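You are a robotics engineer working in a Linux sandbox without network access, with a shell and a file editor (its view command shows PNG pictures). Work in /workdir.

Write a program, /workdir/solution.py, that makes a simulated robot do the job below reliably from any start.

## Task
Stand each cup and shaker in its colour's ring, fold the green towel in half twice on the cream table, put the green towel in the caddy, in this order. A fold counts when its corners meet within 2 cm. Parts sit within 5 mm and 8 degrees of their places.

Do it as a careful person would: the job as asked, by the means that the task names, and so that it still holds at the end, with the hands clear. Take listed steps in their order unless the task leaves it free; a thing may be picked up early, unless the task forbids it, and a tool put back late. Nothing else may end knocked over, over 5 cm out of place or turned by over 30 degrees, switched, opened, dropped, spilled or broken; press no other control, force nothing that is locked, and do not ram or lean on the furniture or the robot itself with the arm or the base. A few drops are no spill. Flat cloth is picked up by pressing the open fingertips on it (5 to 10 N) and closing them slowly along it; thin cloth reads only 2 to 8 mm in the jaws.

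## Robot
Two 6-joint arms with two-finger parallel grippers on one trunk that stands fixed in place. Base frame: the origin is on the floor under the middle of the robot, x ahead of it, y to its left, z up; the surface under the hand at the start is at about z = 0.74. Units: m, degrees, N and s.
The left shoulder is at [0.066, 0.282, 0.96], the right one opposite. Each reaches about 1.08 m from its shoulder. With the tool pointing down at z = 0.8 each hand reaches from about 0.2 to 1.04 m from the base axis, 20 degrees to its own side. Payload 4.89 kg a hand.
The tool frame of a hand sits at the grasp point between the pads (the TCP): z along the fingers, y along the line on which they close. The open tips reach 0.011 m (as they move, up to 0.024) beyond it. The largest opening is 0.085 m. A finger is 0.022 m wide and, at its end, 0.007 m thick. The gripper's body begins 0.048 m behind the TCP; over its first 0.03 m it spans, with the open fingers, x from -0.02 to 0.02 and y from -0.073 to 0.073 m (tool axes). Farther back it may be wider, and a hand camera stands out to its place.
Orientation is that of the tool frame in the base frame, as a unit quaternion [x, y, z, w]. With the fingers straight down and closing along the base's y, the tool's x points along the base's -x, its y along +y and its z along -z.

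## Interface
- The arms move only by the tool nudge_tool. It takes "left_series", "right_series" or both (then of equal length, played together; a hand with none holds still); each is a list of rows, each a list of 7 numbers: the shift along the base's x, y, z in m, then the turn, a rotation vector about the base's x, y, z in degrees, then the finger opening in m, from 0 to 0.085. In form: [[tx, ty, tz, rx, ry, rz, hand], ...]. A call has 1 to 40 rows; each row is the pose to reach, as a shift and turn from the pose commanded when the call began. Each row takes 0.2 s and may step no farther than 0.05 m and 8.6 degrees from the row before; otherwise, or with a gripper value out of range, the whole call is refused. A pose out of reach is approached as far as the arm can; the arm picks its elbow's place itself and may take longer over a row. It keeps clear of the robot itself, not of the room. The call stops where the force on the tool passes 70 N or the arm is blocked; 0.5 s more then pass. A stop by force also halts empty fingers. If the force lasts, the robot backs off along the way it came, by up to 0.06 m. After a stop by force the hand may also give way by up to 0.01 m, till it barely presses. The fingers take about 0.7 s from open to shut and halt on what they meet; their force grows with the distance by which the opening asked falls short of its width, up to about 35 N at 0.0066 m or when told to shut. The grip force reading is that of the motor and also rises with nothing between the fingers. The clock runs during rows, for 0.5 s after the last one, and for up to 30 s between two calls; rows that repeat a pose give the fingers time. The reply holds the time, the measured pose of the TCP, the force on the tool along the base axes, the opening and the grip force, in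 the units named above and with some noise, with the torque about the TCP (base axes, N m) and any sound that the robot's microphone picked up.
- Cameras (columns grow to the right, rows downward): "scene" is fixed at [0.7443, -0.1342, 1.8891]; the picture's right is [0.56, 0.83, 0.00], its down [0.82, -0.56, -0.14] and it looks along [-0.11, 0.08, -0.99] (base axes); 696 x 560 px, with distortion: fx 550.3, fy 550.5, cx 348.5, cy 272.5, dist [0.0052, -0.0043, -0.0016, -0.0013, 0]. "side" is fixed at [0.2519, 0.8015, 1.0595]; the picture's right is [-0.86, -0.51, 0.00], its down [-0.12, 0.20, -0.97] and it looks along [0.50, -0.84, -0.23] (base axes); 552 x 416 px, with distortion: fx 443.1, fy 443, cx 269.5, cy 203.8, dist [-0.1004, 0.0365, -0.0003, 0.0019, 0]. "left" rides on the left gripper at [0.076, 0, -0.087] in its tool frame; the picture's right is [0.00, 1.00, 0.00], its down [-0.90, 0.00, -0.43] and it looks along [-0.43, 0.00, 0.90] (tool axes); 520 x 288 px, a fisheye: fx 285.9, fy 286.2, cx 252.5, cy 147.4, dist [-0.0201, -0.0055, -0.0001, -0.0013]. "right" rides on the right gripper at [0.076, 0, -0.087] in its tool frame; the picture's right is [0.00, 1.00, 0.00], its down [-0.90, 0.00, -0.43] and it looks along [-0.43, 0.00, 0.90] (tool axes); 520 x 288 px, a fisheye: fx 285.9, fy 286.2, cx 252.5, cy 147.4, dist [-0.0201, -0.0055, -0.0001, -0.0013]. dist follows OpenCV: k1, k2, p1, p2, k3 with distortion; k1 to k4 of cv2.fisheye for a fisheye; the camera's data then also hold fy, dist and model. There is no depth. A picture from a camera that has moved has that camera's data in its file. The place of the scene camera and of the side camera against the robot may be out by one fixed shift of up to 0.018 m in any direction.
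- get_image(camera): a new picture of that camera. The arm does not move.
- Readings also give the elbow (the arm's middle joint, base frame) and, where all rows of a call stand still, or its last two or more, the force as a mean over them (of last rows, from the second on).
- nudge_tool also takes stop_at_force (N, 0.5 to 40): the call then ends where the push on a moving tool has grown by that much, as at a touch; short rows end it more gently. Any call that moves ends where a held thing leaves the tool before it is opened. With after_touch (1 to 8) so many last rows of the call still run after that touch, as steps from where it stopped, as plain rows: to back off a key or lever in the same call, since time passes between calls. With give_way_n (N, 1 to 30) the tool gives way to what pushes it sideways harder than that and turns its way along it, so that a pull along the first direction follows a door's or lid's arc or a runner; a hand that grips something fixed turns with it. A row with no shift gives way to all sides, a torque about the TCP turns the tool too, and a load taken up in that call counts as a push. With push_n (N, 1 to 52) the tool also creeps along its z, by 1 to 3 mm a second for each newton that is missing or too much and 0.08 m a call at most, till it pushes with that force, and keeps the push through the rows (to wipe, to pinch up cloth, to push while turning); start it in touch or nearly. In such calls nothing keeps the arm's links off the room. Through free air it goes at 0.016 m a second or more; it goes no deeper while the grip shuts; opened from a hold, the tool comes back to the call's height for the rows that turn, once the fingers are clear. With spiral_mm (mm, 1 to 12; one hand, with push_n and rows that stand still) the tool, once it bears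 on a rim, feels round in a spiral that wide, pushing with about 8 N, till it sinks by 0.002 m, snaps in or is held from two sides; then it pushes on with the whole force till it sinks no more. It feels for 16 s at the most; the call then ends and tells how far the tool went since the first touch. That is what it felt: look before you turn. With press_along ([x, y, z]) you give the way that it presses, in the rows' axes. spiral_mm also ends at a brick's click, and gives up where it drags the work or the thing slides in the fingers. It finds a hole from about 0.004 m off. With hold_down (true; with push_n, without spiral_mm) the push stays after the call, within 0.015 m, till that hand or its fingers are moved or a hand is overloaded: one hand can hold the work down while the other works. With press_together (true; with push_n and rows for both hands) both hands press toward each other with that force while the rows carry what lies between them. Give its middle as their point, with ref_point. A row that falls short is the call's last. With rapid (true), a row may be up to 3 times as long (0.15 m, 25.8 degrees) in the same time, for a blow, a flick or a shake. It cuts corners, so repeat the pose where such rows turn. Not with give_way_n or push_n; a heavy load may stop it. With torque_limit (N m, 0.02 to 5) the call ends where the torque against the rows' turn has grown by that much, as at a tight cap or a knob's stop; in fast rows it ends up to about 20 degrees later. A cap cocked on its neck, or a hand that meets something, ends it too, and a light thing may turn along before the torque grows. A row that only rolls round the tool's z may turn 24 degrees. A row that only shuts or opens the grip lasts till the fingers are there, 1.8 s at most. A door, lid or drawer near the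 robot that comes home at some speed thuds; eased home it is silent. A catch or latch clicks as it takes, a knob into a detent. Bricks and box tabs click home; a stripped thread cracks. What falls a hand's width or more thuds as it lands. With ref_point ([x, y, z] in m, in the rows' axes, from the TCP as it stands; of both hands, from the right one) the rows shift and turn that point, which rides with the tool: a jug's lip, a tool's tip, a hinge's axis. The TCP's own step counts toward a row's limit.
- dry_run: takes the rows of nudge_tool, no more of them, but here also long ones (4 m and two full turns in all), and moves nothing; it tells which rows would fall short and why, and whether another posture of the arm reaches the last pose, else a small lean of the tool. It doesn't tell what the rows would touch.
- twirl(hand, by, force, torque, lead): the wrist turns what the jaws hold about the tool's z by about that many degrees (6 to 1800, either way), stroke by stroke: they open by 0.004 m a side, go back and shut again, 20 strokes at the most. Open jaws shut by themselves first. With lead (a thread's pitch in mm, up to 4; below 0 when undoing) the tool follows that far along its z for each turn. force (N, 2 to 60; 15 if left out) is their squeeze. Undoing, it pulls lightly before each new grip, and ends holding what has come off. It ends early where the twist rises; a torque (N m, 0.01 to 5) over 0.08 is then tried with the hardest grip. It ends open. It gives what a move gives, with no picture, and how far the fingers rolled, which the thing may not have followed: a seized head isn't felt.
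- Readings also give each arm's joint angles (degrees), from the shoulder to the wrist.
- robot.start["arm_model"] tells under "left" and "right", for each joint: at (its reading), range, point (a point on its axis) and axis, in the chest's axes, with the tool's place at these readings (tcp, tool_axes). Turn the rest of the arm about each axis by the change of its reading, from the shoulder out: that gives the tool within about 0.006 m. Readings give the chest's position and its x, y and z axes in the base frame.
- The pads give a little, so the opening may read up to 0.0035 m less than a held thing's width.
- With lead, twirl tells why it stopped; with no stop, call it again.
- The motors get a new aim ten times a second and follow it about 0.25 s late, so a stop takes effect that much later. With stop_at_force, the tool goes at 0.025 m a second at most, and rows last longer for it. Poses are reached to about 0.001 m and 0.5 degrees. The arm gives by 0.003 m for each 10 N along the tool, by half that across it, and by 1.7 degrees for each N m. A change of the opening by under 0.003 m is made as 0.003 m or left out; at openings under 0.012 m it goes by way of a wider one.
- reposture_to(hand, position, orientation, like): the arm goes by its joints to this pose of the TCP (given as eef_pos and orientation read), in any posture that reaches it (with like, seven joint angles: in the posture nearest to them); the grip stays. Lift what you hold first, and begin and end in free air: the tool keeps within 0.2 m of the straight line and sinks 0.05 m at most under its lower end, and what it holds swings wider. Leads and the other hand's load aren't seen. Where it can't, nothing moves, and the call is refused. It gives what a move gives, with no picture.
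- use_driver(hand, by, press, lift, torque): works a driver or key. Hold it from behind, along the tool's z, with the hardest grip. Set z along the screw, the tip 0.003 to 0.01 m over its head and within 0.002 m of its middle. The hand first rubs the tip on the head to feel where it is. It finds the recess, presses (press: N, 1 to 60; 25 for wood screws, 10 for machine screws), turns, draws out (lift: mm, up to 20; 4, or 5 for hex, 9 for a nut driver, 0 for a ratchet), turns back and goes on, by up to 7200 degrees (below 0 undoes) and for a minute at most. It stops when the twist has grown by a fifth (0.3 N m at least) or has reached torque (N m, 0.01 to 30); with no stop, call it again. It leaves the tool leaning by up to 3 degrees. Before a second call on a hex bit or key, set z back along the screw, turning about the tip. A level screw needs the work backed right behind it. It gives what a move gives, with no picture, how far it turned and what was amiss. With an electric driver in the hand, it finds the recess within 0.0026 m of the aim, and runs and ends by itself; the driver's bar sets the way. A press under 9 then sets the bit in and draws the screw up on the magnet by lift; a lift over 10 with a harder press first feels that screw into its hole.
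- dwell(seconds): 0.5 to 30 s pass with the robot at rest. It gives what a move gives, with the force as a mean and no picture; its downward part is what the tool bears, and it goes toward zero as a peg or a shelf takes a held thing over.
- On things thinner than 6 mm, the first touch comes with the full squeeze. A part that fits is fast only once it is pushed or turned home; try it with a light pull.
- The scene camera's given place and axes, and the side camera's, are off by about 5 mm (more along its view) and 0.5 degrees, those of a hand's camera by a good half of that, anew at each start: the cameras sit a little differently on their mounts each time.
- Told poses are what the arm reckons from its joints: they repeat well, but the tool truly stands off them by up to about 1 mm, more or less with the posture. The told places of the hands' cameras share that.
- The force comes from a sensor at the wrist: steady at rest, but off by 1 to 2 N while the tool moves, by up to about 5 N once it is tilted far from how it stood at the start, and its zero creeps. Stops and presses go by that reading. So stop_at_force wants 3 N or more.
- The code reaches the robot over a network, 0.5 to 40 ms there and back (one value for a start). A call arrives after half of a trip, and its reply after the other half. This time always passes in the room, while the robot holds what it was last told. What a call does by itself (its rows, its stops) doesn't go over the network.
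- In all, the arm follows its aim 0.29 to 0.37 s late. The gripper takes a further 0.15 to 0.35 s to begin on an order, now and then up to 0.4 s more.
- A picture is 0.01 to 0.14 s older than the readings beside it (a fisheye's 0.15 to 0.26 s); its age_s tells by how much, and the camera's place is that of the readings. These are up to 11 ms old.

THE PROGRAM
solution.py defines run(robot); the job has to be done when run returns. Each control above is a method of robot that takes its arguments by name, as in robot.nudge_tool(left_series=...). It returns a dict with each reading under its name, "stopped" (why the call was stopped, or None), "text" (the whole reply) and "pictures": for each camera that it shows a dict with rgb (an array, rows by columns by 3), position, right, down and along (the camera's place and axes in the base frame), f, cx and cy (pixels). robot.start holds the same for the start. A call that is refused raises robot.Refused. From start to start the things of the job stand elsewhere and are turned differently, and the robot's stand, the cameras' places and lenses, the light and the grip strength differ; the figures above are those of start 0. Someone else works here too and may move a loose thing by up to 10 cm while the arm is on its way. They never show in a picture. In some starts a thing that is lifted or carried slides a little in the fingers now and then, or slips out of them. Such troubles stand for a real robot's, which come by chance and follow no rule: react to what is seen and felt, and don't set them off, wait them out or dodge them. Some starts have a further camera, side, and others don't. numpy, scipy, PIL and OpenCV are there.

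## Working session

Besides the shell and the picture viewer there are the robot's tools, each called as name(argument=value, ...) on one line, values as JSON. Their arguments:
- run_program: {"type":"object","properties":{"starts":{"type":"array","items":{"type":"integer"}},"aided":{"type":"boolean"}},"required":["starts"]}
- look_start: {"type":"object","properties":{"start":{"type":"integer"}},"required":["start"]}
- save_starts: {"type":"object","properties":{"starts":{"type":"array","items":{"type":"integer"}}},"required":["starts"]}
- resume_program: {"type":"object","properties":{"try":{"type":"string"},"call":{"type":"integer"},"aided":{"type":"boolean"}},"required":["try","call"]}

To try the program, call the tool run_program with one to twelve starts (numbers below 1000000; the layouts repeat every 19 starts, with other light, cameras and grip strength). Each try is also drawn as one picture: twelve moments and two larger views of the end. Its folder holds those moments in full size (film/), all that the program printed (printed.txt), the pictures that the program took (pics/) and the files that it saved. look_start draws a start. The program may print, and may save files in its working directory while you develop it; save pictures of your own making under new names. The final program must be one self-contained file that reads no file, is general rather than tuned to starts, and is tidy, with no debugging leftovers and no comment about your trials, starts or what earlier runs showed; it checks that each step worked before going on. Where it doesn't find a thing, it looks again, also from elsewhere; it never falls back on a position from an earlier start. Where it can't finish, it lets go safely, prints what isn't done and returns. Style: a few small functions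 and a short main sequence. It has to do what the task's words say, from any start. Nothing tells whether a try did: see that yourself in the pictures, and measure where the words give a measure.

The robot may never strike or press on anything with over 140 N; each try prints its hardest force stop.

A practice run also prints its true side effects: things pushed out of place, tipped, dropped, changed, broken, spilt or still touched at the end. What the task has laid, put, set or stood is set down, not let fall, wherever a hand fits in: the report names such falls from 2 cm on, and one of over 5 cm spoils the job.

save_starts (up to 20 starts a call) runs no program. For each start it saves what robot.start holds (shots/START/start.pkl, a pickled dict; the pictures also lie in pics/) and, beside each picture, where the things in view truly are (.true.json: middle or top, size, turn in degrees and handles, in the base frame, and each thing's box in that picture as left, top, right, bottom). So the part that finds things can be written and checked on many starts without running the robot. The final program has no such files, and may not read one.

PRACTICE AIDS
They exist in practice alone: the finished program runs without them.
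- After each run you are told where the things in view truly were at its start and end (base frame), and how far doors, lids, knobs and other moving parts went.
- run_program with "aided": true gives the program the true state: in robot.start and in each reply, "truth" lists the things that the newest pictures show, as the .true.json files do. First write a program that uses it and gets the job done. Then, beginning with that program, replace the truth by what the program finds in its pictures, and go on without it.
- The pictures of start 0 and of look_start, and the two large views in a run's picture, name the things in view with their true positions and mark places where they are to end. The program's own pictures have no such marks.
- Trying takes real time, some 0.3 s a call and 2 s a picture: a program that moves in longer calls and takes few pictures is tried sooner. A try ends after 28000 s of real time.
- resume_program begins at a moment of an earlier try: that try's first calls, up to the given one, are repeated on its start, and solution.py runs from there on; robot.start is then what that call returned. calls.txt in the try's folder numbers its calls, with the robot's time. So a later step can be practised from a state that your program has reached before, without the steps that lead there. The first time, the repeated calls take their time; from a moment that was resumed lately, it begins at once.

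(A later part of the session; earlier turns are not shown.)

```bash
cd /workdir && cat src/towel.py
```

```text
# ---------------------------------------------------------------- holding the towel

PRESS = 7.0
TIP_INSET = 0.045
EDGE_INSET = 0.013


@dataclass(frozen=True, eq=False)
class Pinch:
    """Where the fingers meet on the cloth, and the bearing from there into it, across which they close."""
    xy: np.ndarray
    inward: float
    opening: float = 0.052
    yaw: float = 0.0
    splay: float = 45.0

    def suited(self, hand, aim):
        """The pinch with the wrist set so that it has room to bring the cloth round to that bearing."""
        best = facing(hand, self.xy) - wrap(aim - self.inward) / 2
        return replace(self, yaw=self.inward + 180 * np.round((best - self.inward) / 180))

    def pose(self, height):
        return pose(self.xy, TABLE_Z + tip_reach(self.opening) + height, self.yaw, self.opening)

    def possible(self, room, hand):
        floor = 0.012 if room.in_caddy(self.xy) else 0.006
        return risk(hand, self.pose(floor)[None], room.table, room.clouds())[0] < 3


def corner_pinch(outline, tip):
    return Pinch(tip + TIP_INSET * outline.inward(tip), bearing(outline.inward(tip)))


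def edge_pinch(spot, inward, opening=0.05):
    """The pinch that raises a pleat square to the edge at that spot."""
    return Pinch(spot + EDGE_INSET * unit(inward), bearing(inward), opening, bearing(inward), 0.0)


def holding(room):
    return [h for h in HANDS if room.at[h][6] == 0 and room.width(h) > 0.0005]


def hover(room, pinches):
    if not all(p.possible(room, h) for h, p in pinches.items()):
        raise Mishap("the towel lies where it cannot be pinched")
    room.move({h: [opened(over(room.at[h]), p.opening), p.pose(0.14)] for h, p in pinches.items()})
    if any(norm(room.at[h][:3] - p.pose(0.14)[:3]) > 0.01 for h, p in pinches.items()):
        raise Mishap("the arms were stopped on their way")
    room.pinches.update(pinches)


def press(room, pinches, force=PRESS):
    """Lowers the open fingertips until each hand presses on the cloth with about that force."""
    room.move({h: [p.pose(0.025)] for h, p in pinches.items()}, hold=2)
    free = {h: room.force(h)[2] for h in pinches}
    room.move({h: [p.pose(0.0)] for h, p in pinches.items()}, step=0.005, stop_at_force=5)
    for _ in range(12):
        excess = {h: room.force(h)[2] - free[h] - force for h in pinches}
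        if max(map(abs, excess.values())) < 1.8:
            return
        room.move({h: [raised(room.at[h], 0.0004 * e)] for h, e in excess.items()})


def gather(room, hands, ends):
    """Closes the pressing fingers through these openings, and makes up for their growing reach."""
    widths = {h: np.append(room.at[h][6], ends) for h in hands}
    rises = {h: tip_reach((w[1:] + w[:-1]) / 2) - tip_reach(w[0]) for h, w in widths.items()}
    room.move({h: [opened(raised(room.at[h], z), w) for z, w in zip(rises[h], ends)] for h in hands})


def pinch(room, pinches):
    """Presses the open fingertips on the towel and closes them slowly along it, for each of {hand: Pinch}."""
    hover(room, pinches)
    for _ in range(3):
        press(room, pinches)
        gather(room, pinches, np.append(np.linspace(max(p.opening for p in pinches.values()), 0.013, 5)[1:], 0))
        room.move({h: [raised(room.at[h], 0.015)] for h in pinches}, step=0.02)
        pinches = {h: replace(p, xy=p.xy + 0.006 * heading(p.inward), opening=min(p.opening + 0.01, FULL_OPEN))
                   for h, p in pinches.items() if h not in holding(room)}
        if not pinches:
            return
    raise Mishap("the towel was not caught")


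def hold_pose(room, hand, xy, z, inward, lean=(0.0, 0.0)):
    """The pose in which the cloth leaves that hand at the bearing inward."""
    middle, grip = facing(hand, xy), room.pinches[hand]
    return pose(xy, z, middle + np.clip(wrap(grip.yaw + inward - grip.inward - middle), -158, 158), 0, lean)


def abreast(way):
    """The bearing from the right hand to the left when they stand in a line across that way."""
    return (way + 90) % 180


def inward_of(hand, way, splay):
    """The bearing of the cloth from a hand of a pair that goes that way: toward the other hand, and back by splay."""
    to_other = abreast(way) + 180 * (hand == "left")
    return to_other + splay * np.sign(wrap(way + 180 - to_other))


def pair(room, centre, z, span, way, lean=0.0):
    """Both hands side by side about that centre, set to go that way and leaning into it."""
    return {h: hold_pose(room, h, centre + SIDE[h] * span / 2 * heading(abreast(way)), z,
                         inward_of(h, way, room.pinches[h].splay), lean * heading(way)) for h in HANDS}


def span_of(room):
    return norm(room.at["left"][:2] - room.at["right"][:2])


def carry(room, *stages, **options):
    """Moves through the stages, each {hand: pose}, and checks that the towel stays in the fingers."""
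    held = holding(room)
    paths = {h: [eased(h, stage[h], room.table) for stage in stages] for h in stages[0]}
    for _ in range(4):
        stop = room.move(paths, **options)
        if holding(room) != held:
            raise Mishap("the towel slipped")
        if "left the tool" not in (stop or ""):
            return stop
        left = min(sum(norm(q[:3] - path[-1][:3]) < norm(room.at[h][:3] - path[-1][:3]) for q in path) for h, path in paths.items())
        paths = {h: path[-max(left, 1):] for h, path in paths.items()}
    return stop


def lift(room, z):
    if any(room.at[h][2] < z - 0.01 for h in holding(room)):
        carry(room, {h: raised(room.at[h], max(z - room.at[h][2], 0)) for h in holding(room)})


def trailing(hang, height=0.011, run_up=0.1):
    """Points (how far back, z) that draw cloth which hangs that far over the table, without slack, till the fingertips are at that height."""
    down = np.linspace(0.0, hang - height, 8)
    down = np.append(-0.03, down) if run_up else down
    ahead = hang * (1 - np.minimum(1 - down / hang, 1) ** 1.7) + run_up * np.sqrt(ramp(down, -0.03, down[-1]))
    return list(zip(ahead[-1] - ahead, TABLE_Z + tip_reach(0) + hang - down))


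def release(room, hands, z=0.775, opening=0.02):
    """Sets down what these hands hold of the towel and draws them back along the fingers."""
    if any(room.at[h][2] > z + 0.003 for h in hands):
        room.move({h: [raised(room.at[h], min(z - room.at[h][2], 0))] for h in hands}, step=0.02, stop_at_force=8)
    room.grip(hands, opening)
    backs = {h: shifted(room.at[h], rotation(room.at[h]).apply([0, 0, -0.05])) for h in hands}
    room.move({h: [q, eased(h, pose(q, max(q[2], TRAVEL_Z), q[5], opening), room.table)] for h, q in backs.items()})


def lay(room, stages):
    """Hangs the towel between the hands at the first stage, lets it come to rest and draws it through the others."""
    lift(room, stages[0]["left"][2] - 0.12)
    turn_abreast(room, stages[0])
    room.robot.dwell(seconds=0.5)
    carry(room, *stages[1:], step=0.03)


def stretch(room, centre, z, span, way):
    """Lifts the towel between the hands and parts them till it is taut, by that span at most; returns how far."""
    lift(room, z - 0.12)
    turn_abreast(room, pair(room, centre, z, min(span_of(room), 0.8 * span), way))
    carry(room, pair(room, centre, z, span, way), step=0.003, stop_at_force=3)
    NOTE('span', span_of(room))
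    return span_of(room)


def turn_abreast(room, goal):
    """Brings both hands to their goals while their line turns and changes its length evenly."""
    ends = [np.array([poses["right"], poses["left"]]) for poses in (room.at, goal)]
    lines = [(bearing(q[1] - q[0]), norm(q[1, :2] - q[0, :2])) for q in ends]
    stages = []
    for t in (0.25, 0.5, 0.75, 1.0):
        q, (way, length) = ((1 - t) * np.array(a) + t * np.array(b) for a, b in (ends, lines))
        q[:, :2] = q[:, :2].mean(axis=0) + np.outer((-0.5, 0.5), length * heading(way))
        stages.append(dict(right=q[0], left=q[1]))
    carry(room, *stages)


# ---------------------------------------------------------------- spreading the towel

def lane(room):
    """The y of the middle of the free strip between the caddy and the board."""
    x, y = room.grid.xy[:, 0, 0], room.grid.xy[0, :, 1]
    free = room.clearance()[abs(x - room.table[0] - 0.065) < 0.12].min(axis=0)
    return y[np.argmax(np.minimum(free, 0.21) - 0.2 * abs(y - room.caddy.centre[1] - 0.42))]


def look_at_towel(room, xy, hands=HANDS):
    xy = np.clip(xy, (0.33, room.table[1] - 0.2), room.table + (0.2, 0.35))
    room.move({h: [over(room.at[h]), eased(h, pose(xy + (0, SIDE[h] * 0.17), 1.06, -90 * SIDE[h]), room.table)] for h in hands})
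    return outline_in(room, room.look(*hands))


def outline_in(room, views):
    room.note_flat_things(views)
    shakers = [piece.cloud() for piece in room.others() if piece.colour == "green"]
    return Outline([view.without(shakers) for view in views], room.table)


def find_towel(room):
    return look_at_towel(room, outline_in(room, room.overview()).centre)


def pinch_a_tip(room, outline):
    """Pinches the likeliest corner that a hand can get at, or else any part of the towel."""
    inner = outline.points[np.argsort(norm(outline.points - outline.centre))[::200]]
    for grip in [corner_pinch(outline, tip) for tip in outline.tips()] + [Pinch(xy, 0.0) for xy in inner]:
        for hand in sorted(HANDS, key=lambda h: norm(shoulder(h)[:2] - grip.xy)):
            grip = grip.suited(hand, grip.inward)
            if grip.possible(room, hand):
                room.park(OTHER[hand])
                return pinch(room, {hand: grip})
    raise Failed("the towel is out of reach")


def take_tail(room, hand):
    """Hangs the towel from this hand, trails it over the table and pinches its far tip with the other."""
    side, other = SIDE[hand], OTHER[hand]
    x, y = max(room.table[0] - 0.22, 0.42), np.clip(lane(room), -0.08, 0.0)
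    stages = [{hand: hold_pose(room, hand, (x, y + side * (0.42 - back)), z, -90 * side)} for back, z in trailing(DIAGONAL - TIP_INSET - 0.016, 0.2)]
    for attempt in range(3):
        room.go(other, over(room.at[other]), eased(other, pose((x, y - side * 0.45), 1.0, 90 * side), room.table))
        lift(room, 1.15)
        carry(room, {hand: hold_pose(room, hand, (x, y), 1.33, -90 * side)}, stages[0])
        carry(room, *stages[1:], step=0.035)
        outline = look_at_towel(room, (x, y - side * 0.03), [other])
        tip = outline.rim[np.argmax(norm(outline.rim - room.at[hand][:2]))]
        NOTE('tail', hand, outline.squareness(tip), norm(tip - room.at[hand][:2]), tip)
        if outline.squareness(tip) > CLEAN:
            break
    pinch(room, {other: corner_pinch(outline, tip).suited(other, 90 * side)})


CLEAN = 0.6


def take_diagonal(room):
    """From one hand's hold on the towel, gets hold of two opposite corners."""
    hand, span = holding(room)[0], DIAGONAL - 2 * TIP_INSET - 0.02
    for _ in range(4):
        take_tail(room, hand)
        room.pinches = {h: replace(p, splay=0.0) for h, p in room.pinches.items()}
        centre = np.array([max(room.table[0] - 0.22, 0.45), lane(room)])
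        if stretch(room, centre, 0.97, span, 180) > span - 0.015:
            return
        carry(room, pair(room, centre, 0.85, span_of(room) - 0.03, 180))
        release(room, [hand], 0.85)
        hand = OTHER[hand]
    raise Mishap("the towel is tangled")


def ear_near(outline, spot):
    return max(outline.tips(), key=lambda tip: outline.squareness(tip) - 4 * norm(tip - spot))


def take_short_edge(room):
    """Lays the towel doubled along the held diagonal, and moves one hand to the corner that then lies on top."""
    end, span = np.array([max(room.table[0] - 0.28, 0.43), max(lane(room), -0.1)]), span_of(room)
    for attempt in range(3):
        lay(room, [pair(room, end + (back, 0), z, span, 180) for back, z in trailing(0.27, 0.035)])
        outline = outline_in(room, room.look("scene"))
        keeper = "left" if outline.stripe_bearing(end + (0.08, 0)) < 0 else "right"
        spot = end + (0.26, 0.1 * SIDE[keeper])
        ear = ear_near(outline, spot)
        NOTE('ear', keeper, outline.stripe_bearing(end + (0.08, 0)), outline.squareness(ear), ear - spot, ear)
        if outline.squareness(ear) - 4 * norm(ear - spot) > CLEAN - 0.25:
            break
    other = OTHER[keeper]
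    release(room, [other], 0.8)
    outline = look_at_towel(room, ear, [other])
    ear = ear_near(outline, ear)
    NOTE('ear2', outline.squareness(ear), norm(ear - room.at[keeper][:2]), ear)
    along = turned(outline.inward(ear), 45 * SIDE[other])
    room.pinches[keeper] = replace(room.pinches[keeper], splay=45.0)
    pinch(room, {other: edge_pinch(ear + FLAP * turned(along, -90 * SIDE[other]), along).suited(other, -90 * SIDE[other])})


FLAP = 0.05


def lay_flat(room, span):
    """Lays the towel out, away from the robot, from the held ends of a short edge; returns where its middle lies."""
    centre = np.array([max(room.table[0] - 0.115, 0.62), lane(room)])
    hang = LONG - FLAP - 0.015
    lay(room, [pair(room, centre + (hang - LONG / 2 - back, 0), z, span, 0) for back, z in trailing(hang)])
    release(room, HANDS)
    return centre


def spread(room):
    """Lays the towel out from any state, by way of a diagonal."""
    if not holding(room):
        pinch_a_tip(room, find_towel(room))
    take_diagonal(room)
    take_short_edge(room)
    return lay_flat(room, stretch(room, np.array([0.5, lane(room)]), 1.0, SHORT - 0.03, 0) - 0.012)


def turn_over(room, outline):
    """Lays the spread towel out again, from the end that faces the robot."""
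    tips = outline.near_corners()
    along = unit(tips["left"] - tips["right"])
    pinch(room, {h: edge_pinch(tips[h] - FLAP * across(along), -SIDE[h] * along) for h in HANDS})
    return lay_flat(room, span_of(room))


# ---------------------------------------------------------------- folding the towel and putting it away

SIZES = ((LONG, SHORT), (SHORT, LONG / 2), (LONG / 2, SHORT / 2))
FOLD_WAYS = (315, 0)
STOW = dict(opening=0.06, inset=0.02, z=0.84)
LEAN = 30


def lay_doubled(room, folds):
    """Lifts the towel by the held ends of its halving line, and trails both halves onto the table."""
    way, half, span = FOLD_WAYS[folds], SIZES[folds][0] / 2, span_of(room)
    centre = np.array([max(room.table[0] - 0.12, 0.56), lane(room)])
    hang = half - 0.02
    lay(room, [pair(room, centre + (hang - half / 2 - back) * heading(way), z, span, way, LEAN * ramp(-z, -0.87, -0.79))
               for back, z in trailing(hang)])
    BEFORE_RELEASE(room, way)
    release(room, HANDS)
    return centre


def stow(room, outline):
    """Draws the folded towel by its closed corner over the caddy's wall into the compartment."""
    corners, half = outline.corners(), np.array(SIZES[2][::-1]) * (0.5, -0.5)
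    way = room.caddy.yaw + bearing(half)
    lead = np.argmax(corners @ heading(-45))
    inward = unit(unit(corners[(lead + 1) % 4] - corners[lead]) + unit(corners[lead - 1] - corners[lead]))
    aim = bearing(inward) + wrap(way - bearing(corners[lead] - corners[lead - 2]))
    pinch(room, {"right": Pinch(corners[lead] + STOW["inset"] * inward, bearing(inward), STOW["opening"]).suited("right", aim)})
    end = room.caddy.world(COMPARTMENT + half) + (0.006 - STOW["inset"]) * heading(way)
    stages = [{"right": hold_pose(room, "right", end - back * heading(way), z, aim)}
              for back, z in ((0.37, STOW["z"]), (0.12, STOW["z"]), (0, 0.785))]
    carry(room, stages[0], step=0.02)
    carry(room, *stages[1:], step=0.02)
    release(room, ["right"], 0.785)


def is_shaped(outline, folds, tolerance):
    """Whether the outline is the rectangle that the towel makes when folded that often."""
    gaps, errors = outline.flaws(*SIZES[folds])
    return gaps.max() < tolerance and -2 * tolerance < errors.min() and errors.max() < 1.5 * tolerance \
        and abs(outline.area / np.prod(SIZES[folds]) - 1.02) < 5 * tolerance + 0.03 * folds
```

run_program(starts=[0,1,2,5,6,7,8,9,10,12,14,16], aided=true)

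```text
start 0: the program ran to its end; ended at 348 s after 239 calls; force stops 0; side effects: none; picture: runs/026_start0/film.png
truly, at the start (base frame, m): red picnic cup middle [0.746, 0.391, 0.783], turned -90.0 degrees; yellow picnic cup middle [0.576, 0.391, 0.783], turned -90.0 degrees; blue picnic cup middle [0.885, 0.379, 0.78], turned 60.0 degrees; orange picnic cup middle [0.661, 0.391, 0.783], turned -90.0 degrees; salt shaker middle [0.726, 0.213, 0.756], turned -1.0 degrees; pepper shaker middle [0.842, 0.274, 0.784], turned 76.0 degrees; herb shaker middle [0.576, 0.306, 0.784], turned -90.0 degrees; spice shaker middle [0.778, 0.325, 0.784], turned 13.0 degrees; green towel middle [0.666, 0.052, 0.762], its own corners [[0.666, 0.12, 0.741], [0.765, -0.012, 0.743], [0.693, 0.018, 0.794], [0.605, 0.182, 0.741]], 24% lying open; cream table top [0.639, -0.039, 0.74], turned 90.0 degrees; caddy top [0.642, -0.429, 0.746], turned -90.0 degrees; cup board middle [0.704, 0.351, 0.744], turned -90.0 degrees; caddy middle [0.704, -0.429, 0.758], turned -90.0 degrees; green outlet valve middle [0.689, 0.665, 0.757], turned -90.0 degrees
truly, at the end (base frame, m): red picnic cup middle [0.746, 0.391, 0.783], turned -90.0 degrees; yellow picnic cup middle [0.576, 0.391, 0.783], turned -90.0 degrees; blue picnic cup middle [0.885, 0.379, 0.78], turned 60.0 degrees; orange picnic cup middle [0.661, 0.391, 0.783], turned -90.0 degrees; salt shaker middle [0.726, 0.213, 0.756], turned -1.0 degrees; pepper shaker middle [0.842, 0.274, 0.784], turned 76.0 degrees; herb shaker middle [0.576, 0.306, 0.784], turned -90.0 degrees; spice shaker middle [0.778, 0.325, 0.784], turned 13.0 degrees; green towel middle [0.646, -0.458, 0.751], its own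 corners [[0.568, -0.341, 0.753], [0.559, -0.363, 0.749], [0.558, -0.359, 0.747], [0.586, -0.317, 0.748]], 27% lying open; cream table top [0.639, -0.039, 0.74], turned 90.0 degrees; caddy top [0.642, -0.429, 0.746], turned -90.0 degrees; caddy middle [0.704, -0.429, 0.758], turned -90.0 degrees; cup board middle [0.704, 0.351, 0.744], turned -90.0 degrees; green outlet valve middle [0.689, 0.665, 0.757], turned -90.0 degrees

start 1: the program ran to its end; ended at 359 s after 236 calls; force stops 0; side effects: none; picture: runs/026_start1/film.png
truly, at the start (base frame, m): red picnic cup middle [0.777, 0.386, 0.783], turned -91.0 degrees; yellow picnic cup middle [0.607, 0.389, 0.783], turned -91.0 degrees; blue picnic cup middle [0.862, 0.384, 0.783], turned -91.0 degrees; orange picnic cup middle [0.698, 0.363, 0.783], turned 80.0 degrees; salt shaker middle [0.691, 0.303, 0.784], turned -91.0 degrees; pepper shaker middle [0.864, 0.27, 0.784], turned -142.0 degrees; herb shaker middle [0.632, 0.297, 0.784], turned -155.0 degrees; spice shaker middle [0.796, 0.312, 0.784], turned 156.0 degrees; green towel middle [0.699, -0.051, 0.763], its own corners [[0.741, 0.027, 0.741], [0.79, -0.123, 0.742], [0.714, -0.108, 0.81], [0.62, 0.071, 0.742]], 24% lying open; cream table top [0.639, -0.039, 0.74], turned 90.0 degrees; caddy top [0.642, -0.429, 0.746], turned -90.0 degrees; cup board middle [0.734, 0.347, 0.744], turned -91.0 degrees; caddy middle [0.704, -0.429, 0.758], turned -90.0 degrees
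truly, at the end (base frame, m): red picnic cup middle [0.777, 0.386, 0.783], turned -91.0 degrees; yellow picnic cup middle [0.607, 0.389, 0.783], turned -91.0 degrees; blue picnic cup middle [0.862, 0.384, 0.783], turned -91.0 degrees; orange picnic cup middle [0.698, 0.363, 0.783], turned 80.0 degrees; salt shaker middle [0.691, 0.303, 0.784], turned -91.0 degrees; pepper shaker middle [0.864, 0.27, 0.784], turned -142.0 degrees; herb shaker middle [0.632, 0.297, 0.784], turned -155.0 degrees; spice shaker middle [0.796, 0.312, 0.784], turned 156.0 degrees; green towel middle [0.646, -0.468, 0.756], its own corners [[0.591, -0.325, 0.755], [0.526, -0.406, 0.784], [0.52, -0.419, 0.791], [0.62, -0.333, 0.747]], 28% lying open; cream table top [0.639, -0.039, 0.74], turned 90.0 degrees; caddy top [0.642, -0.429, 0.746], turned -90.0 degrees; caddy middle [0.704, -0.429, 0.758], turned -90.0 degrees; cup board middle [0.734, 0.347, 0.744], turned -91.0 degrees; green outlet valve middle [0.689, 0.665, 0.757], turned -90.0 degrees

start 2: the program ran to its end; ended at 269 s after 163 calls; force stops 0; side effects: none; picture: runs/026_start2/film.png
truly, at the start (base frame, m): red picnic cup middle [0.702, 0.319, 0.783], turned -93.0 degrees; yellow picnic cup middle [0.532, 0.327, 0.783], turned -93.0 degrees; blue picnic cup middle [0.773, 0.338, 0.783], turned 85.0 degrees; orange picnic cup middle [0.617, 0.323, 0.783], turned -93.0 degrees; salt shaker middle [0.582, 0.249, 0.784], turned -10.0 degrees; pepper shaker middle [0.787, 0.21, 0.784], turned 5.0 degrees; herb shaker middle [0.528, 0.242, 0.784], turned -93.0 degrees; spice shaker middle [0.721, 0.255, 0.784], turned 70.0 degrees; green towel middle [0.665, -0.093, 0.762], its own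 corners [[0.695, -0.024, 0.741], [0.749, -0.178, 0.744], [0.688, -0.137, 0.783], [0.649, 0.045, 0.741]], 25% lying open; cream table top [0.589, -0.139, 0.74], turned 90.0 degrees; caddy top [0.592, -0.529, 0.746], turned -90.0 degrees; cup board middle [0.658, 0.281, 0.744], turned -93.0 degrees; green outlet valve middle [0.639, 0.565, 0.757], turned -90.0 degrees; chrome valve cover middle [0.709, 0.565, 0.759], turned -90.0 degrees; orange plunger middle [0.844, 0.565, 0.797], turned -90.0 degrees; yellow ball cage middle [0.639, 0.645, 0.759], turned -90.0 degrees
truly, at the end (base frame, m): red picnic cup middle [0.702, 0.319, 0.783], turned -93.0 degrees; yellow picnic cup middle [0.532, 0.327, 0.783], turned -93.0 degrees; blue picnic cup middle [0.773, 0.338, 0.783], turned 85.0 degrees; orange picnic cup middle [0.617, 0.323, 0.783], turned -93.0 degrees; salt shaker middle [0.582, 0.249, 0.784], turned -10.0 degrees; pepper shaker middle [0.787, 0.21, 0.784], turned 5.0 degrees; herb shaker middle [0.528, 0.242, 0.784], turned -93.0 degrees; spice shaker middle [0.721, 0.255, 0.784], turned 70.0 degrees; green towel middle [0.555, -0.114, 0.744], its own corners [[0.377, -0.152, 0.745], [0.353, -0.185, 0.741], [0.543, 0.093, 0.741], [0.618, 0.079, 0.741]], 53% lying open; cream table top [0.589, -0.139, 0.74], turned 90.0 degrees; caddy top [0.592, -0.529, 0.746], turned -90.0 degrees; cup board middle [0.658, 0.281, 0.744], turned -93.0 degrees; caddy middle [0.654, -0.529, 0.758], turned -90.0 degrees

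start 5: the program ran to its end; ended at 367 s after 239 calls; force stops 0; side effects: none; picture: runs/026_start5/film.png
truly, at the start (base frame, m): red picnic cup middle [0.745, 0.447, 0.78], turned -172.0 degrees; yellow picnic cup middle [0.621, 0.416, 0.783], turned 117.0 degrees; blue picnic cup middle [0.842, 0.447, 0.78], turned 84.0 degrees; orange picnic cup middle [0.731, 0.355, 0.783], turned 177.0 degrees; salt shaker middle [0.798, 0.376, 0.784], turned -165.0 degrees; pepper shaker middle [0.803, 0.211, 0.756], turned 1.0 degrees; herb shaker middle [0.482, 0.288, 0.756], turned -90.0 degrees; spice shaker middle [0.737, 0.225, 0.756], turned 2.0 degrees; green towel middle [0.708, -0.006, 0.759], its own corners [[0.734, 0.066, 0.741], [0.815, -0.035, 0.745], [0.74, -0.05, 0.791], [0.621, 0.097, 0.742]], 24% lying open; cream table top [0.639, -0.039, 0.74], turned 90.0 degrees; caddy top [0.642, -0.429, 0.746], turned -90.0 degrees; cup board middle [0.704, 0.351, 0.744], turned -90.0 degrees; green outlet valve middle [0.689, 0.665, 0.757], turned -90.0 degrees; chrome valve cover middle [0.759, 0.665, 0.759], turned -90.0 degrees
truly, at the end (base frame, m): red picnic cup middle [0.745, 0.447, 0.78], turned -172.0 degrees; yellow picnic cup middle [0.621, 0.416, 0.783], turned 117.0 degrees; blue picnic cup middle [0.842, 0.447, 0.78], turned 84.0 degrees; orange picnic cup middle [0.731, 0.355, 0.783], turned 177.0 degrees; salt shaker middle [0.798, 0.376, 0.784], turned -165.0 degrees; pepper shaker middle [0.803, 0.211, 0.756], turned 1.0 degrees; herb shaker middle [0.482, 0.174, 0.756], turned 90.0 degrees; spice shaker middle [0.737, 0.225, 0.756], turned 2.0 degrees; green towel middle [0.645, -0.451, 0.752], its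 own corners [[0.596, -0.325, 0.747], [0.532, -0.389, 0.792], [0.527, -0.375, 0.78], [0.635, -0.299, 0.754]], 31% lying open; cream table top [0.639, -0.039, 0.74], turned 90.0 degrees; caddy top [0.642, -0.429, 0.746], turned -90.0 degrees; caddy middle [0.704, -0.429, 0.758], turned -90.0 degrees; cup board middle [0.704, 0.351, 0.744], turned -90.0 degrees

start 6: the program ran to its end; ended at 367 s after 234 calls; force stops 0; side effects: none; picture: runs/026_start6/film.png
truly, at the start (base frame, m): red picnic cup middle [0.752, 0.282, 0.783], turned 172.0 degrees; yellow picnic cup middle [0.597, 0.222, 0.783], turned -82.0 degrees; blue picnic cup middle [0.849, 0.259, 0.783], turned -82.0 degrees; orange picnic cup middle [0.681, 0.234, 0.783], turned -82.0 degrees; salt shaker middle [0.72, 0.123, 0.784], turned 34.0 degrees; pepper shaker middle [0.877, 0.199, 0.784], turned 68.0 degrees; herb shaker middle [0.78, 0.209, 0.784], turned -1.0 degrees; spice shaker middle [0.812, 0.161, 0.784], turned -55.0 degrees; green towel middle [0.725, -0.101, 0.762], its own corners [[0.782, -0.037, 0.741], [0.8, -0.18, 0.745], [0.739, -0.14, 0.799], [0.705, 0.039, 0.741]], 24% lying open; cream table top [0.639, -0.189, 0.74], turned 90.0 degrees; caddy top [0.642, -0.579, 0.746], turned -90.0 degrees; caddy middle [0.704, -0.579, 0.758], turned -90.0 degrees
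truly, at the end (base frame, m): red picnic cup middle [0.752, 0.282, 0.783], turned 172.0 degrees; yellow picnic cup middle [0.597, 0.222, 0.783], turned -82.0 degrees; blue picnic cup middle [0.849, 0.259, 0.783], turned -82.0 degrees; orange picnic cup middle [0.681, 0.234, 0.783], turned -82.0 degrees; salt shaker middle [0.72, 0.123, 0.784], turned 34.0 degrees; pepper shaker middle [0.877, 0.199, 0.784], turned 68.0 degrees; herb shaker middle [0.78, 0.209, 0.784], turned -1.0 degrees; spice shaker middle [0.812, 0.161, 0.784], turned -55.0 degrees; green towel middle [0.664, -0.606, 0.753], its own corners [[0.59, -0.492, 0.751], [0.585, -0.519, 0.75], [0.581, -0.498, 0.749], [0.595, -0.463, 0.747]], 26% lying open; cream table top [0.639, -0.189, 0.74], turned 90.0 degrees; caddy top [0.642, -0.579, 0.746], turned -90.0 degrees; caddy middle [0.704, -0.579, 0.758], turned -90.0 degrees; cup board middle [0.729, 0.201, 0.744], turned -82.0 degrees

start 7: the program ran to its end; ended at 284 s after 173 calls; force stops 0; side effects: none; picture: runs/026_start7/film.png
truly, at the start (base frame, m): red picnic cup middle [0.701, 0.466, 0.783], turned 30.0 degrees; yellow picnic cup middle [0.526, 0.441, 0.783], turned -90.0 degrees; blue picnic cup middle [0.831, 0.431, 0.781], turned 49.0 degrees; orange picnic cup middle [0.612, 0.495, 0.78], turned -111.0 degrees; salt shaker middle [0.686, 0.332, 0.784], turned -58.0 degrees; pepper shaker middle [0.775, 0.266, 0.756], turned 180.0 degrees; herb shaker middle [0.544, 0.374, 0.784], turned -179.0 degrees; spice shaker middle [0.694, 0.39, 0.784], turned -166.0 degrees; green towel middle [0.692, 0.011, 0.76], its own corners [[0.713, 0.078, 0.746], [0.797, -0.039, 0.744], [0.724, -0.025,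 0.786], [0.614, 0.132, 0.741]], 26% lying open; cream table top [0.589, 0.011, 0.74], turned 90.0 degrees; caddy top [0.592, -0.379, 0.746], turned -90.0 degrees; cup board middle [0.654, 0.401, 0.744], turned -90.0 degrees; caddy middle [0.654, -0.379, 0.758], turned -90.0 degrees
truly, at the end (base frame, m): red picnic cup middle [0.701, 0.466, 0.783], turned 30.0 degrees; yellow picnic cup middle [0.526, 0.441, 0.783], turned -90.0 degrees; blue picnic cup middle [0.831, 0.431, 0.781], turned 49.0 degrees; orange picnic cup middle [0.612, 0.495, 0.78], turned -111.0 degrees; salt shaker middle [0.686, 0.332, 0.784], turned -58.0 degrees; pepper shaker middle [0.775, 0.266, 0.756], turned 180.0 degrees; herb shaker middle [0.544, 0.374, 0.784], turned -179.0 degrees; spice shaker middle [0.694, 0.39, 0.784], turned -166.0 degrees; green towel middle [0.56, 0.037, 0.744], its own corners [[0.411, -0.053, 0.741], [0.36, 0.001, 0.745], [0.592, 0.237, 0.741], [0.577, 0.212, 0.741]], 50% lying open; cream table top [0.589, 0.011, 0.74], turned 90.0 degrees; caddy top [0.592, -0.379, 0.746], turned -90.0 degrees; cup board middle [0.654, 0.401, 0.744], turned -90.0 degrees; caddy middle [0.654, -0.379, 0.758], turned -90.0 degrees

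start 8: the program ran to its end; ended at 253 s after 160 calls; force stops 0; side effects: none; picture: runs/026_start8/film.png
truly, at the start (base frame, m): red picnic cup middle [0.793, 0.394, 0.783], turned -7.0 degrees; yellow picnic cup middle [0.574, 0.413, 0.783], turned -13.0 degrees; blue picnic cup middle [0.868, 0.376, 0.783], turned -178.0 degrees; orange picnic cup middle [0.665, 0.443, 0.781], turned 66.0 degrees; salt shaker middle [0.627, 0.296, 0.784], turned 58.0 degrees; pepper shaker middle [0.831, 0.306, 0.784], turned -90.0 degrees; herb shaker middle [0.576, 0.306, 0.784], turned -90.0 degrees; spice shaker middle [0.759, 0.219, 0.756], turned -1.0 degrees; green towel middle [0.685, -0.034, 0.762], its own corners [[0.723, 0.029, 0.747], [0.756, -0.122, 0.742], [0.687, -0.1, 0.801], [0.649, 0.121, 0.741]], 24% lying open; cream table top [0.639, -0.039, 0.74], turned 90.0 degrees; caddy top [0.642, -0.429, 0.746], turned -90.0 degrees; cup board middle [0.704, 0.351, 0.744], turned -90.0 degrees; caddy middle [0.704, -0.429, 0.758], turned -90.0 degrees
truly, at the end (base frame, m): red picnic cup middle [0.793, 0.394, 0.783], turned -7.0 degrees; yellow picnic cup middle [0.574, 0.413, 0.783], turned -13.0 degrees; blue picnic cup middle [0.868, 0.376, 0.783], turned -178.0 degrees; orange picnic cup middle [0.665, 0.443, 0.781], turned 66.0 degrees; salt shaker middle [0.627, 0.296, 0.784], turned 58.0 degrees; pepper shaker middle [0.831, 0.306, 0.784], turned -90.0 degrees; herb shaker middle [0.576, 0.306, 0.784], turned -90.0 degrees; spice shaker middle [0.759, 0.219, 0.756], turned -1.0 degrees; green towel middle [0.554, -0.011, 0.743], its own corners [[0.375, -0.054, 0.744], [0.352, -0.081, 0.741], [0.543, 0.196, 0.741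], [0.614, 0.182, 0.741]], 52% lying open; cream table top [0.639, -0.039, 0.74], turned 90.0 degrees; caddy top [0.642, -0.429, 0.746], turned -90.0 degrees; cup board middle [0.704, 0.351, 0.744], turned -90.0 degrees; caddy middle [0.704, -0.429, 0.758], turned -90.0 degrees

start 9: the program ran to its end; ended at 379 s after 235 calls; force stops 0; side effects: none; picture: runs/026_start9/film.png
truly, at the start (base frame, m): red picnic cup middle [0.695, 0.433, 0.783], turned -87.0 degrees; yellow picnic cup middle [0.525, 0.425, 0.783], turned -87.0 degrees; blue picnic cup middle [0.829, 0.475, 0.781], turned 171.0 degrees; orange picnic cup middle [0.603, 0.463, 0.783], turned -147.0 degrees; salt shaker middle [0.583, 0.34, 0.784], turned 91.0 degrees; pepper shaker middle [0.805, 0.372, 0.784], turned -115.0 degrees; herb shaker middle [0.529, 0.34, 0.784], turned -87.0 degrees; spice shaker middle [0.666, 0.344, 0.784], turned 165.0 degrees; green towel middle [0.657, 0.007, 0.762], its own corners [[0.661, 0.093, 0.741], [0.773, -0.023, 0.744], [0.706, -0.024, 0.791], [0.544, 0.117, 0.741]], 25% lying open; cream table top [0.589, 0.011, 0.74], turned 90.0 degrees; caddy top [0.592, -0.379, 0.746], turned -90.0 degrees; cup board middle [0.655, 0.391, 0.744], turned -87.0 degrees; green outlet valve middle [0.639, 0.715, 0.757], turned -90.0 degrees; chrome valve cover middle [0.709, 0.715, 0.759], turned -90.0 degrees
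truly, at the end (base frame, m): red picnic cup middle [0.695, 0.433, 0.783], turned -87.0 degrees; yellow picnic cup middle [0.525, 0.425, 0.783], turned -87.0 degrees; blue picnic cup middle [0.829, 0.475, 0.781], turned 171.0 degrees; orange picnic cup middle [0.603, 0.463, 0.783], turned -147.0 degrees; salt shaker middle [0.583, 0.34, 0.784], turned 91.0 degrees; pepper shaker middle [0.805, 0.372, 0.784], turned -115.0 degrees; herb shaker middle [0.529, 0.34, 0.784], turned -87.0 degrees; spice shaker middle [0.666, 0.344, 0.784], turned 165.0 degrees; green towel middle [0.608, -0.39, 0.751], its own corners [[0.54, -0.272, 0.759], [0.536, -0.271, 0.75], [0.537, -0.269, 0.749], [0.545, -0.263, 0.747]], 26% lying open; cream table top [0.589, 0.011, 0.74], turned 90.0 degrees; caddy top [0.592, -0.379, 0.746], turned -90.0 degrees; caddy middle [0.654, -0.379, 0.758], turned -90.0 degrees; cup board middle [0.655, 0.391, 0.744], turned -87.0 degrees; green outlet valve middle [0.639, 0.715, 0.757], turned -90.0 degrees; chrome valve cover middle [0.709, 0.715, 0.759], turned -90.0 degrees

start 10: the program ran to its end; ended at 379 s after 253 calls; force stops 0; side effects: none; picture: runs/026_start10/film.png
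truly, at the start (base frame, m): red picnic cup middle [0.695, 0.442, 0.783], turned -90.0 degrees; yellow picnic cup middle [0.525, 0.441, 0.783], turned -90.0 degrees; blue picnic cup middle [0.789, 0.471, 0.783], turned -133.0 degrees; orange picnic cup middle [0.61, 0.441, 0.783], turned -90.0 degrees; salt shaker middle [0.882, 0.325, 0.756], turned -93.0 degrees; pepper shaker middle [0.717, 0.382, 0.784], turned -81.0 degrees; herb shaker middle [0.526, 0.356, 0.784], turned -90.0 degrees; spice shaker middle [0.649, 0.272, 0.756], turned -1.0 degrees; green towel middle [0.649, 0.016, 0.761], its own corners [[0.634, 0.098, 0.741], [0.758, -0.014, 0.744], [0.685, -0.003, 0.789], [0.543, 0.124, 0.741]], 24% lying open; cream table top [0.589, 0.011, 0.74], turned 90.0 degrees; caddy top [0.592, -0.379, 0.746], turned -90.0 degrees; cup board middle [0.654, 0.401, 0.744], turned -90.0 degrees; chrome valve cover middle [0.709, 0.715, 0.759], turned -90.0 degrees; green outlet valve middle [0.639, 0.715, 0.757], turned -90.0 degrees; caddy middle [0.654, -0.379, 0.758], turned -90.0 degrees; orange plunger middle [0.844, 0.715, 0.797], turned -90.0 degrees
truly, at the end (base frame, m): red picnic cup middle [0.695, 0.442, 0.783], turned -90.0 degrees; yellow picnic cup middle [0.525, 0.441, 0.783], turned -90.0 degrees; blue picnic cup middle [0.789, 0.471, 0.783], turned -133.0 degrees; orange picnic cup middle [0.61, 0.441, 0.783], turned -90.0 degrees; salt shaker middle [0.882, 0.325, 0.756], turned -93.0 degrees; pepper shaker middle [0.717, 0.382, 0.784], turned -81.0 degrees; herb shaker middle [0.526, 0.356, 0.784], turned -90.0 degrees; spice shaker middle [0.649, 0.272, 0.756], turned -1.0 degrees; green towel middle [0.601, -0.406, 0.753], its own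 corners [[0.513, -0.293, 0.753], [0.53, -0.294, 0.754], [0.517, -0.297, 0.747], [0.512, -0.3, 0.748]], 25% lying open; cream table top [0.589, 0.011, 0.74], turned 90.0 degrees; caddy top [0.592, -0.379, 0.746], turned -90.0 degrees; caddy middle [0.654, -0.379, 0.758], turned -90.0 degrees; cup board middle [0.654, 0.401, 0.744], turned -90.0 degrees; green outlet valve middle [0.639, 0.715, 0.757], turned -90.0 degrees; chrome valve cover middle [0.709, 0.715, 0.759], turned -90.0 degrees

start 12: the program ran to its end; ended at 376 s after 240 calls; force stops 0; side effects: none; picture: runs/026_start12/film.png
truly, at the start (base frame, m): red picnic cup middle [0.8, 0.398, 0.78], turned -50.0 degrees; yellow picnic cup middle [0.628, 0.36, 0.783], turned 76.0 degrees; blue picnic cup middle [0.881, 0.341, 0.783], turned -90.0 degrees; orange picnic cup middle [0.711, 0.341, 0.783], turned -90.0 degrees; salt shaker middle [0.68, 0.251, 0.784], turned -15.0 degrees; pepper shaker middle [0.975, 0.248, 0.756], turned -94.0 degrees; herb shaker middle [0.746, 0.168, 0.756], turned 1.0 degrees; spice shaker middle [0.809, 0.238, 0.784], turned -72.0 degrees; green towel middle [0.794, -0.071, 0.762], its own corners [[0.839, -0.006, 0.751], [0.891, -0.137, 0.744], [0.8, -0.131, 0.821], [0.712, 0.065, 0.741]], 27% lying open; cream table top [0.689, -0.089, 0.74], turned 90.0 degrees; caddy top [0.692, -0.479, 0.746], turned -90.0 degrees; cup board middle [0.754, 0.301, 0.744], turned -90.0 degrees; green outlet valve middle [0.739, 0.615, 0.757], turned -90.0 degrees
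truly, at the end (base frame, m): red picnic cup middle [0.8, 0.398, 0.78], turned -50.0 degrees; yellow picnic cup middle [0.628, 0.36, 0.783], turned 76.0 degrees; blue picnic cup middle [0.881, 0.341, 0.783], turned -90.0 degrees; orange picnic cup middle [0.711, 0.341, 0.783], turned -90.0 degrees; salt shaker middle [0.68, 0.251, 0.784], turned -15.0 degrees; pepper shaker middle [0.975, 0.248, 0.756], turned -94.0 degrees; herb shaker middle [0.746, 0.168, 0.756], turned 1.0 degrees; spice shaker middle [0.809, 0.238, 0.784], turned -72.0 degrees; green towel middle [0.697, -0.491, 0.751], its own corners [[0.606, -0.375, 0.748], [0.603, -0.394, 0.749], [0.604, -0.399, 0.747], [0.633, -0.361, 0.748]], 27% lying open; cream table top [0.689, -0.089, 0.74], turned 90.0 degrees; caddy top [0.692, -0.479, 0.746], turned -90.0 degrees; caddy middle [0.754, -0.479, 0.758], turned -90.0 degrees; cup board middle [0.754, 0.301, 0.744], turned -90.0 degrees

start 14: the program ran to its end; ended at 386 s after 253 calls; force stops 0; side effects: none; picture: runs/026_start14/film.png
truly, at the start (base frame, m): red picnic cup middle [0.851, 0.435, 0.78], turned -95.0 degrees; yellow picnic cup middle [0.632, 0.379, 0.783], turned -90.0 degrees; blue picnic cup middle [0.923, 0.336, 0.783], turned 165.0 degrees; orange picnic cup middle [0.717, 0.379, 0.783], turned -90.0 degrees; salt shaker middle [0.843, 0.334, 0.784], turned -51.0 degrees; pepper shaker middle [0.853, 0.265, 0.784], turned 49.0 degrees; herb shaker middle [0.647, 0.281, 0.784], turned -128.0 degrees; spice shaker middle [0.778, 0.303, 0.784], turned 177.0 degrees; green towel middle [0.713, -0.018, 0.763], its own corners [[0.761, 0.041, 0.748], [0.789, -0.111, 0.743], [0.644, -0.105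, 0.741], [0.691, 0.13, 0.741]], 27% lying open; cream table top [0.689, -0.039, 0.74], turned 90.0 degrees; caddy top [0.692, -0.429, 0.746], turned -90.0 degrees; cup board middle [0.76, 0.339, 0.744], turned -90.0 degrees; green outlet valve middle [0.739, 0.665, 0.757], turned -90.0 degrees; caddy middle [0.754, -0.429, 0.758], turned -90.0 degrees
truly, at the end (base frame, m): red picnic cup middle [0.851, 0.435, 0.78], turned -95.0 degrees; yellow picnic cup middle [0.632, 0.379, 0.783], turned -90.0 degrees; blue picnic cup middle [0.923, 0.336, 0.783], turned 165.0 degrees; orange picnic cup middle [0.717, 0.379, 0.783], turned -90.0 degrees; salt shaker middle [0.843, 0.334, 0.784], turned -51.0 degrees; pepper shaker middle [0.853, 0.265, 0.784], turned 49.0 degrees; herb shaker middle [0.647, 0.281, 0.784], turned -128.0 degrees; spice shaker middle [0.778, 0.303, 0.784], turned 177.0 degrees; green towel middle [0.705, -0.455, 0.752], its own corners [[0.629, -0.337, 0.751], [0.655, -0.332, 0.752], [0.637, -0.331, 0.747], [0.628, -0.339, 0.749]], 24% lying open; cream table top [0.689, -0.039, 0.74], turned 90.0 degrees; caddy top [0.692, -0.429, 0.746], turned -90.0 degrees; caddy middle [0.754, -0.429, 0.758], turned -90.0 degrees; cup board middle [0.76, 0.339, 0.744], turned -90.0 degrees

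start 16: the program ran to its end; ended at 369 s after 245 calls; force stops 0; side effects: none; picture: runs/026_start16/film.png
truly, at the start (base frame, m): red picnic cup middle [0.808, 0.441, 0.783], turned -93.0 degrees; yellow picnic cup middle [0.643, 0.475, 0.783], turned 62.0 degrees; blue picnic cup middle [0.886, 0.468, 0.783], turned 85.0 degrees; orange picnic cup middle [0.723, 0.445, 0.783], turned -93.0 degrees; salt shaker middle [0.604, 0.344, 0.784], turned 178.0 degrees; pepper shaker middle [0.901, 0.324, 0.784], turned -94.0 degrees; herb shaker middle [0.668, 0.385, 0.784], turned -135.0 degrees; spice shaker middle [0.749, 0.356, 0.784], turned 178.0 degrees; green towel middle [0.728, 0.09, 0.761], its own corners [[0.751, 0.156, 0.741], [0.797, -0.001, 0.744], [0.744, 0.038, 0.791], [0.709, 0.222, 0.741]], 23% lying open; cream table top [0.689, 0.011, 0.74], turned 90.0 degrees; caddy top [0.692, -0.379, 0.746], turned -90.0 degrees; cup board middle [0.764, 0.403, 0.744], turned -93.0 degrees; green outlet valve middle [0.739, 0.715, 0.757], turned -90.0 degrees; chrome valve cover middle [0.809, 0.715, 0.759], turned -90.0 degrees
truly, at the end (base frame, m): red picnic cup middle [0.808, 0.441, 0.783], turned -93.0 degrees; yellow picnic cup middle [0.643, 0.475, 0.783], turned 62.0 degrees; blue picnic cup middle [0.886, 0.468, 0.783], turned 85.0 degrees; orange picnic cup middle [0.723, 0.445, 0.783], turned -93.0 degrees; salt shaker middle [0.604, 0.344, 0.784], turned 178.0 degrees; pepper shaker middle [0.901, 0.324, 0.784], turned -94.0 degrees; herb shaker middle [0.668, 0.385, 0.784], turned -135.0 degrees; spice shaker middle [0.749, 0.356, 0.784], turned 178.0 degrees; green towel middle [0.707, -0.4, 0.752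], its own corners [[0.642, -0.278, 0.753], [0.634, -0.279, 0.751], [0.635, -0.281, 0.749], [0.641, -0.28, 0.748]], 24% lying open; cream table top [0.689, 0.011, 0.74], turned 90.0 degrees; caddy top [0.692, -0.379, 0.746], turned -90.0 degrees; caddy middle [0.754, -0.379, 0.758], turned -90.0 degrees; cup board middle [0.764, 0.403, 0.744], turned -93.0 degrees
```

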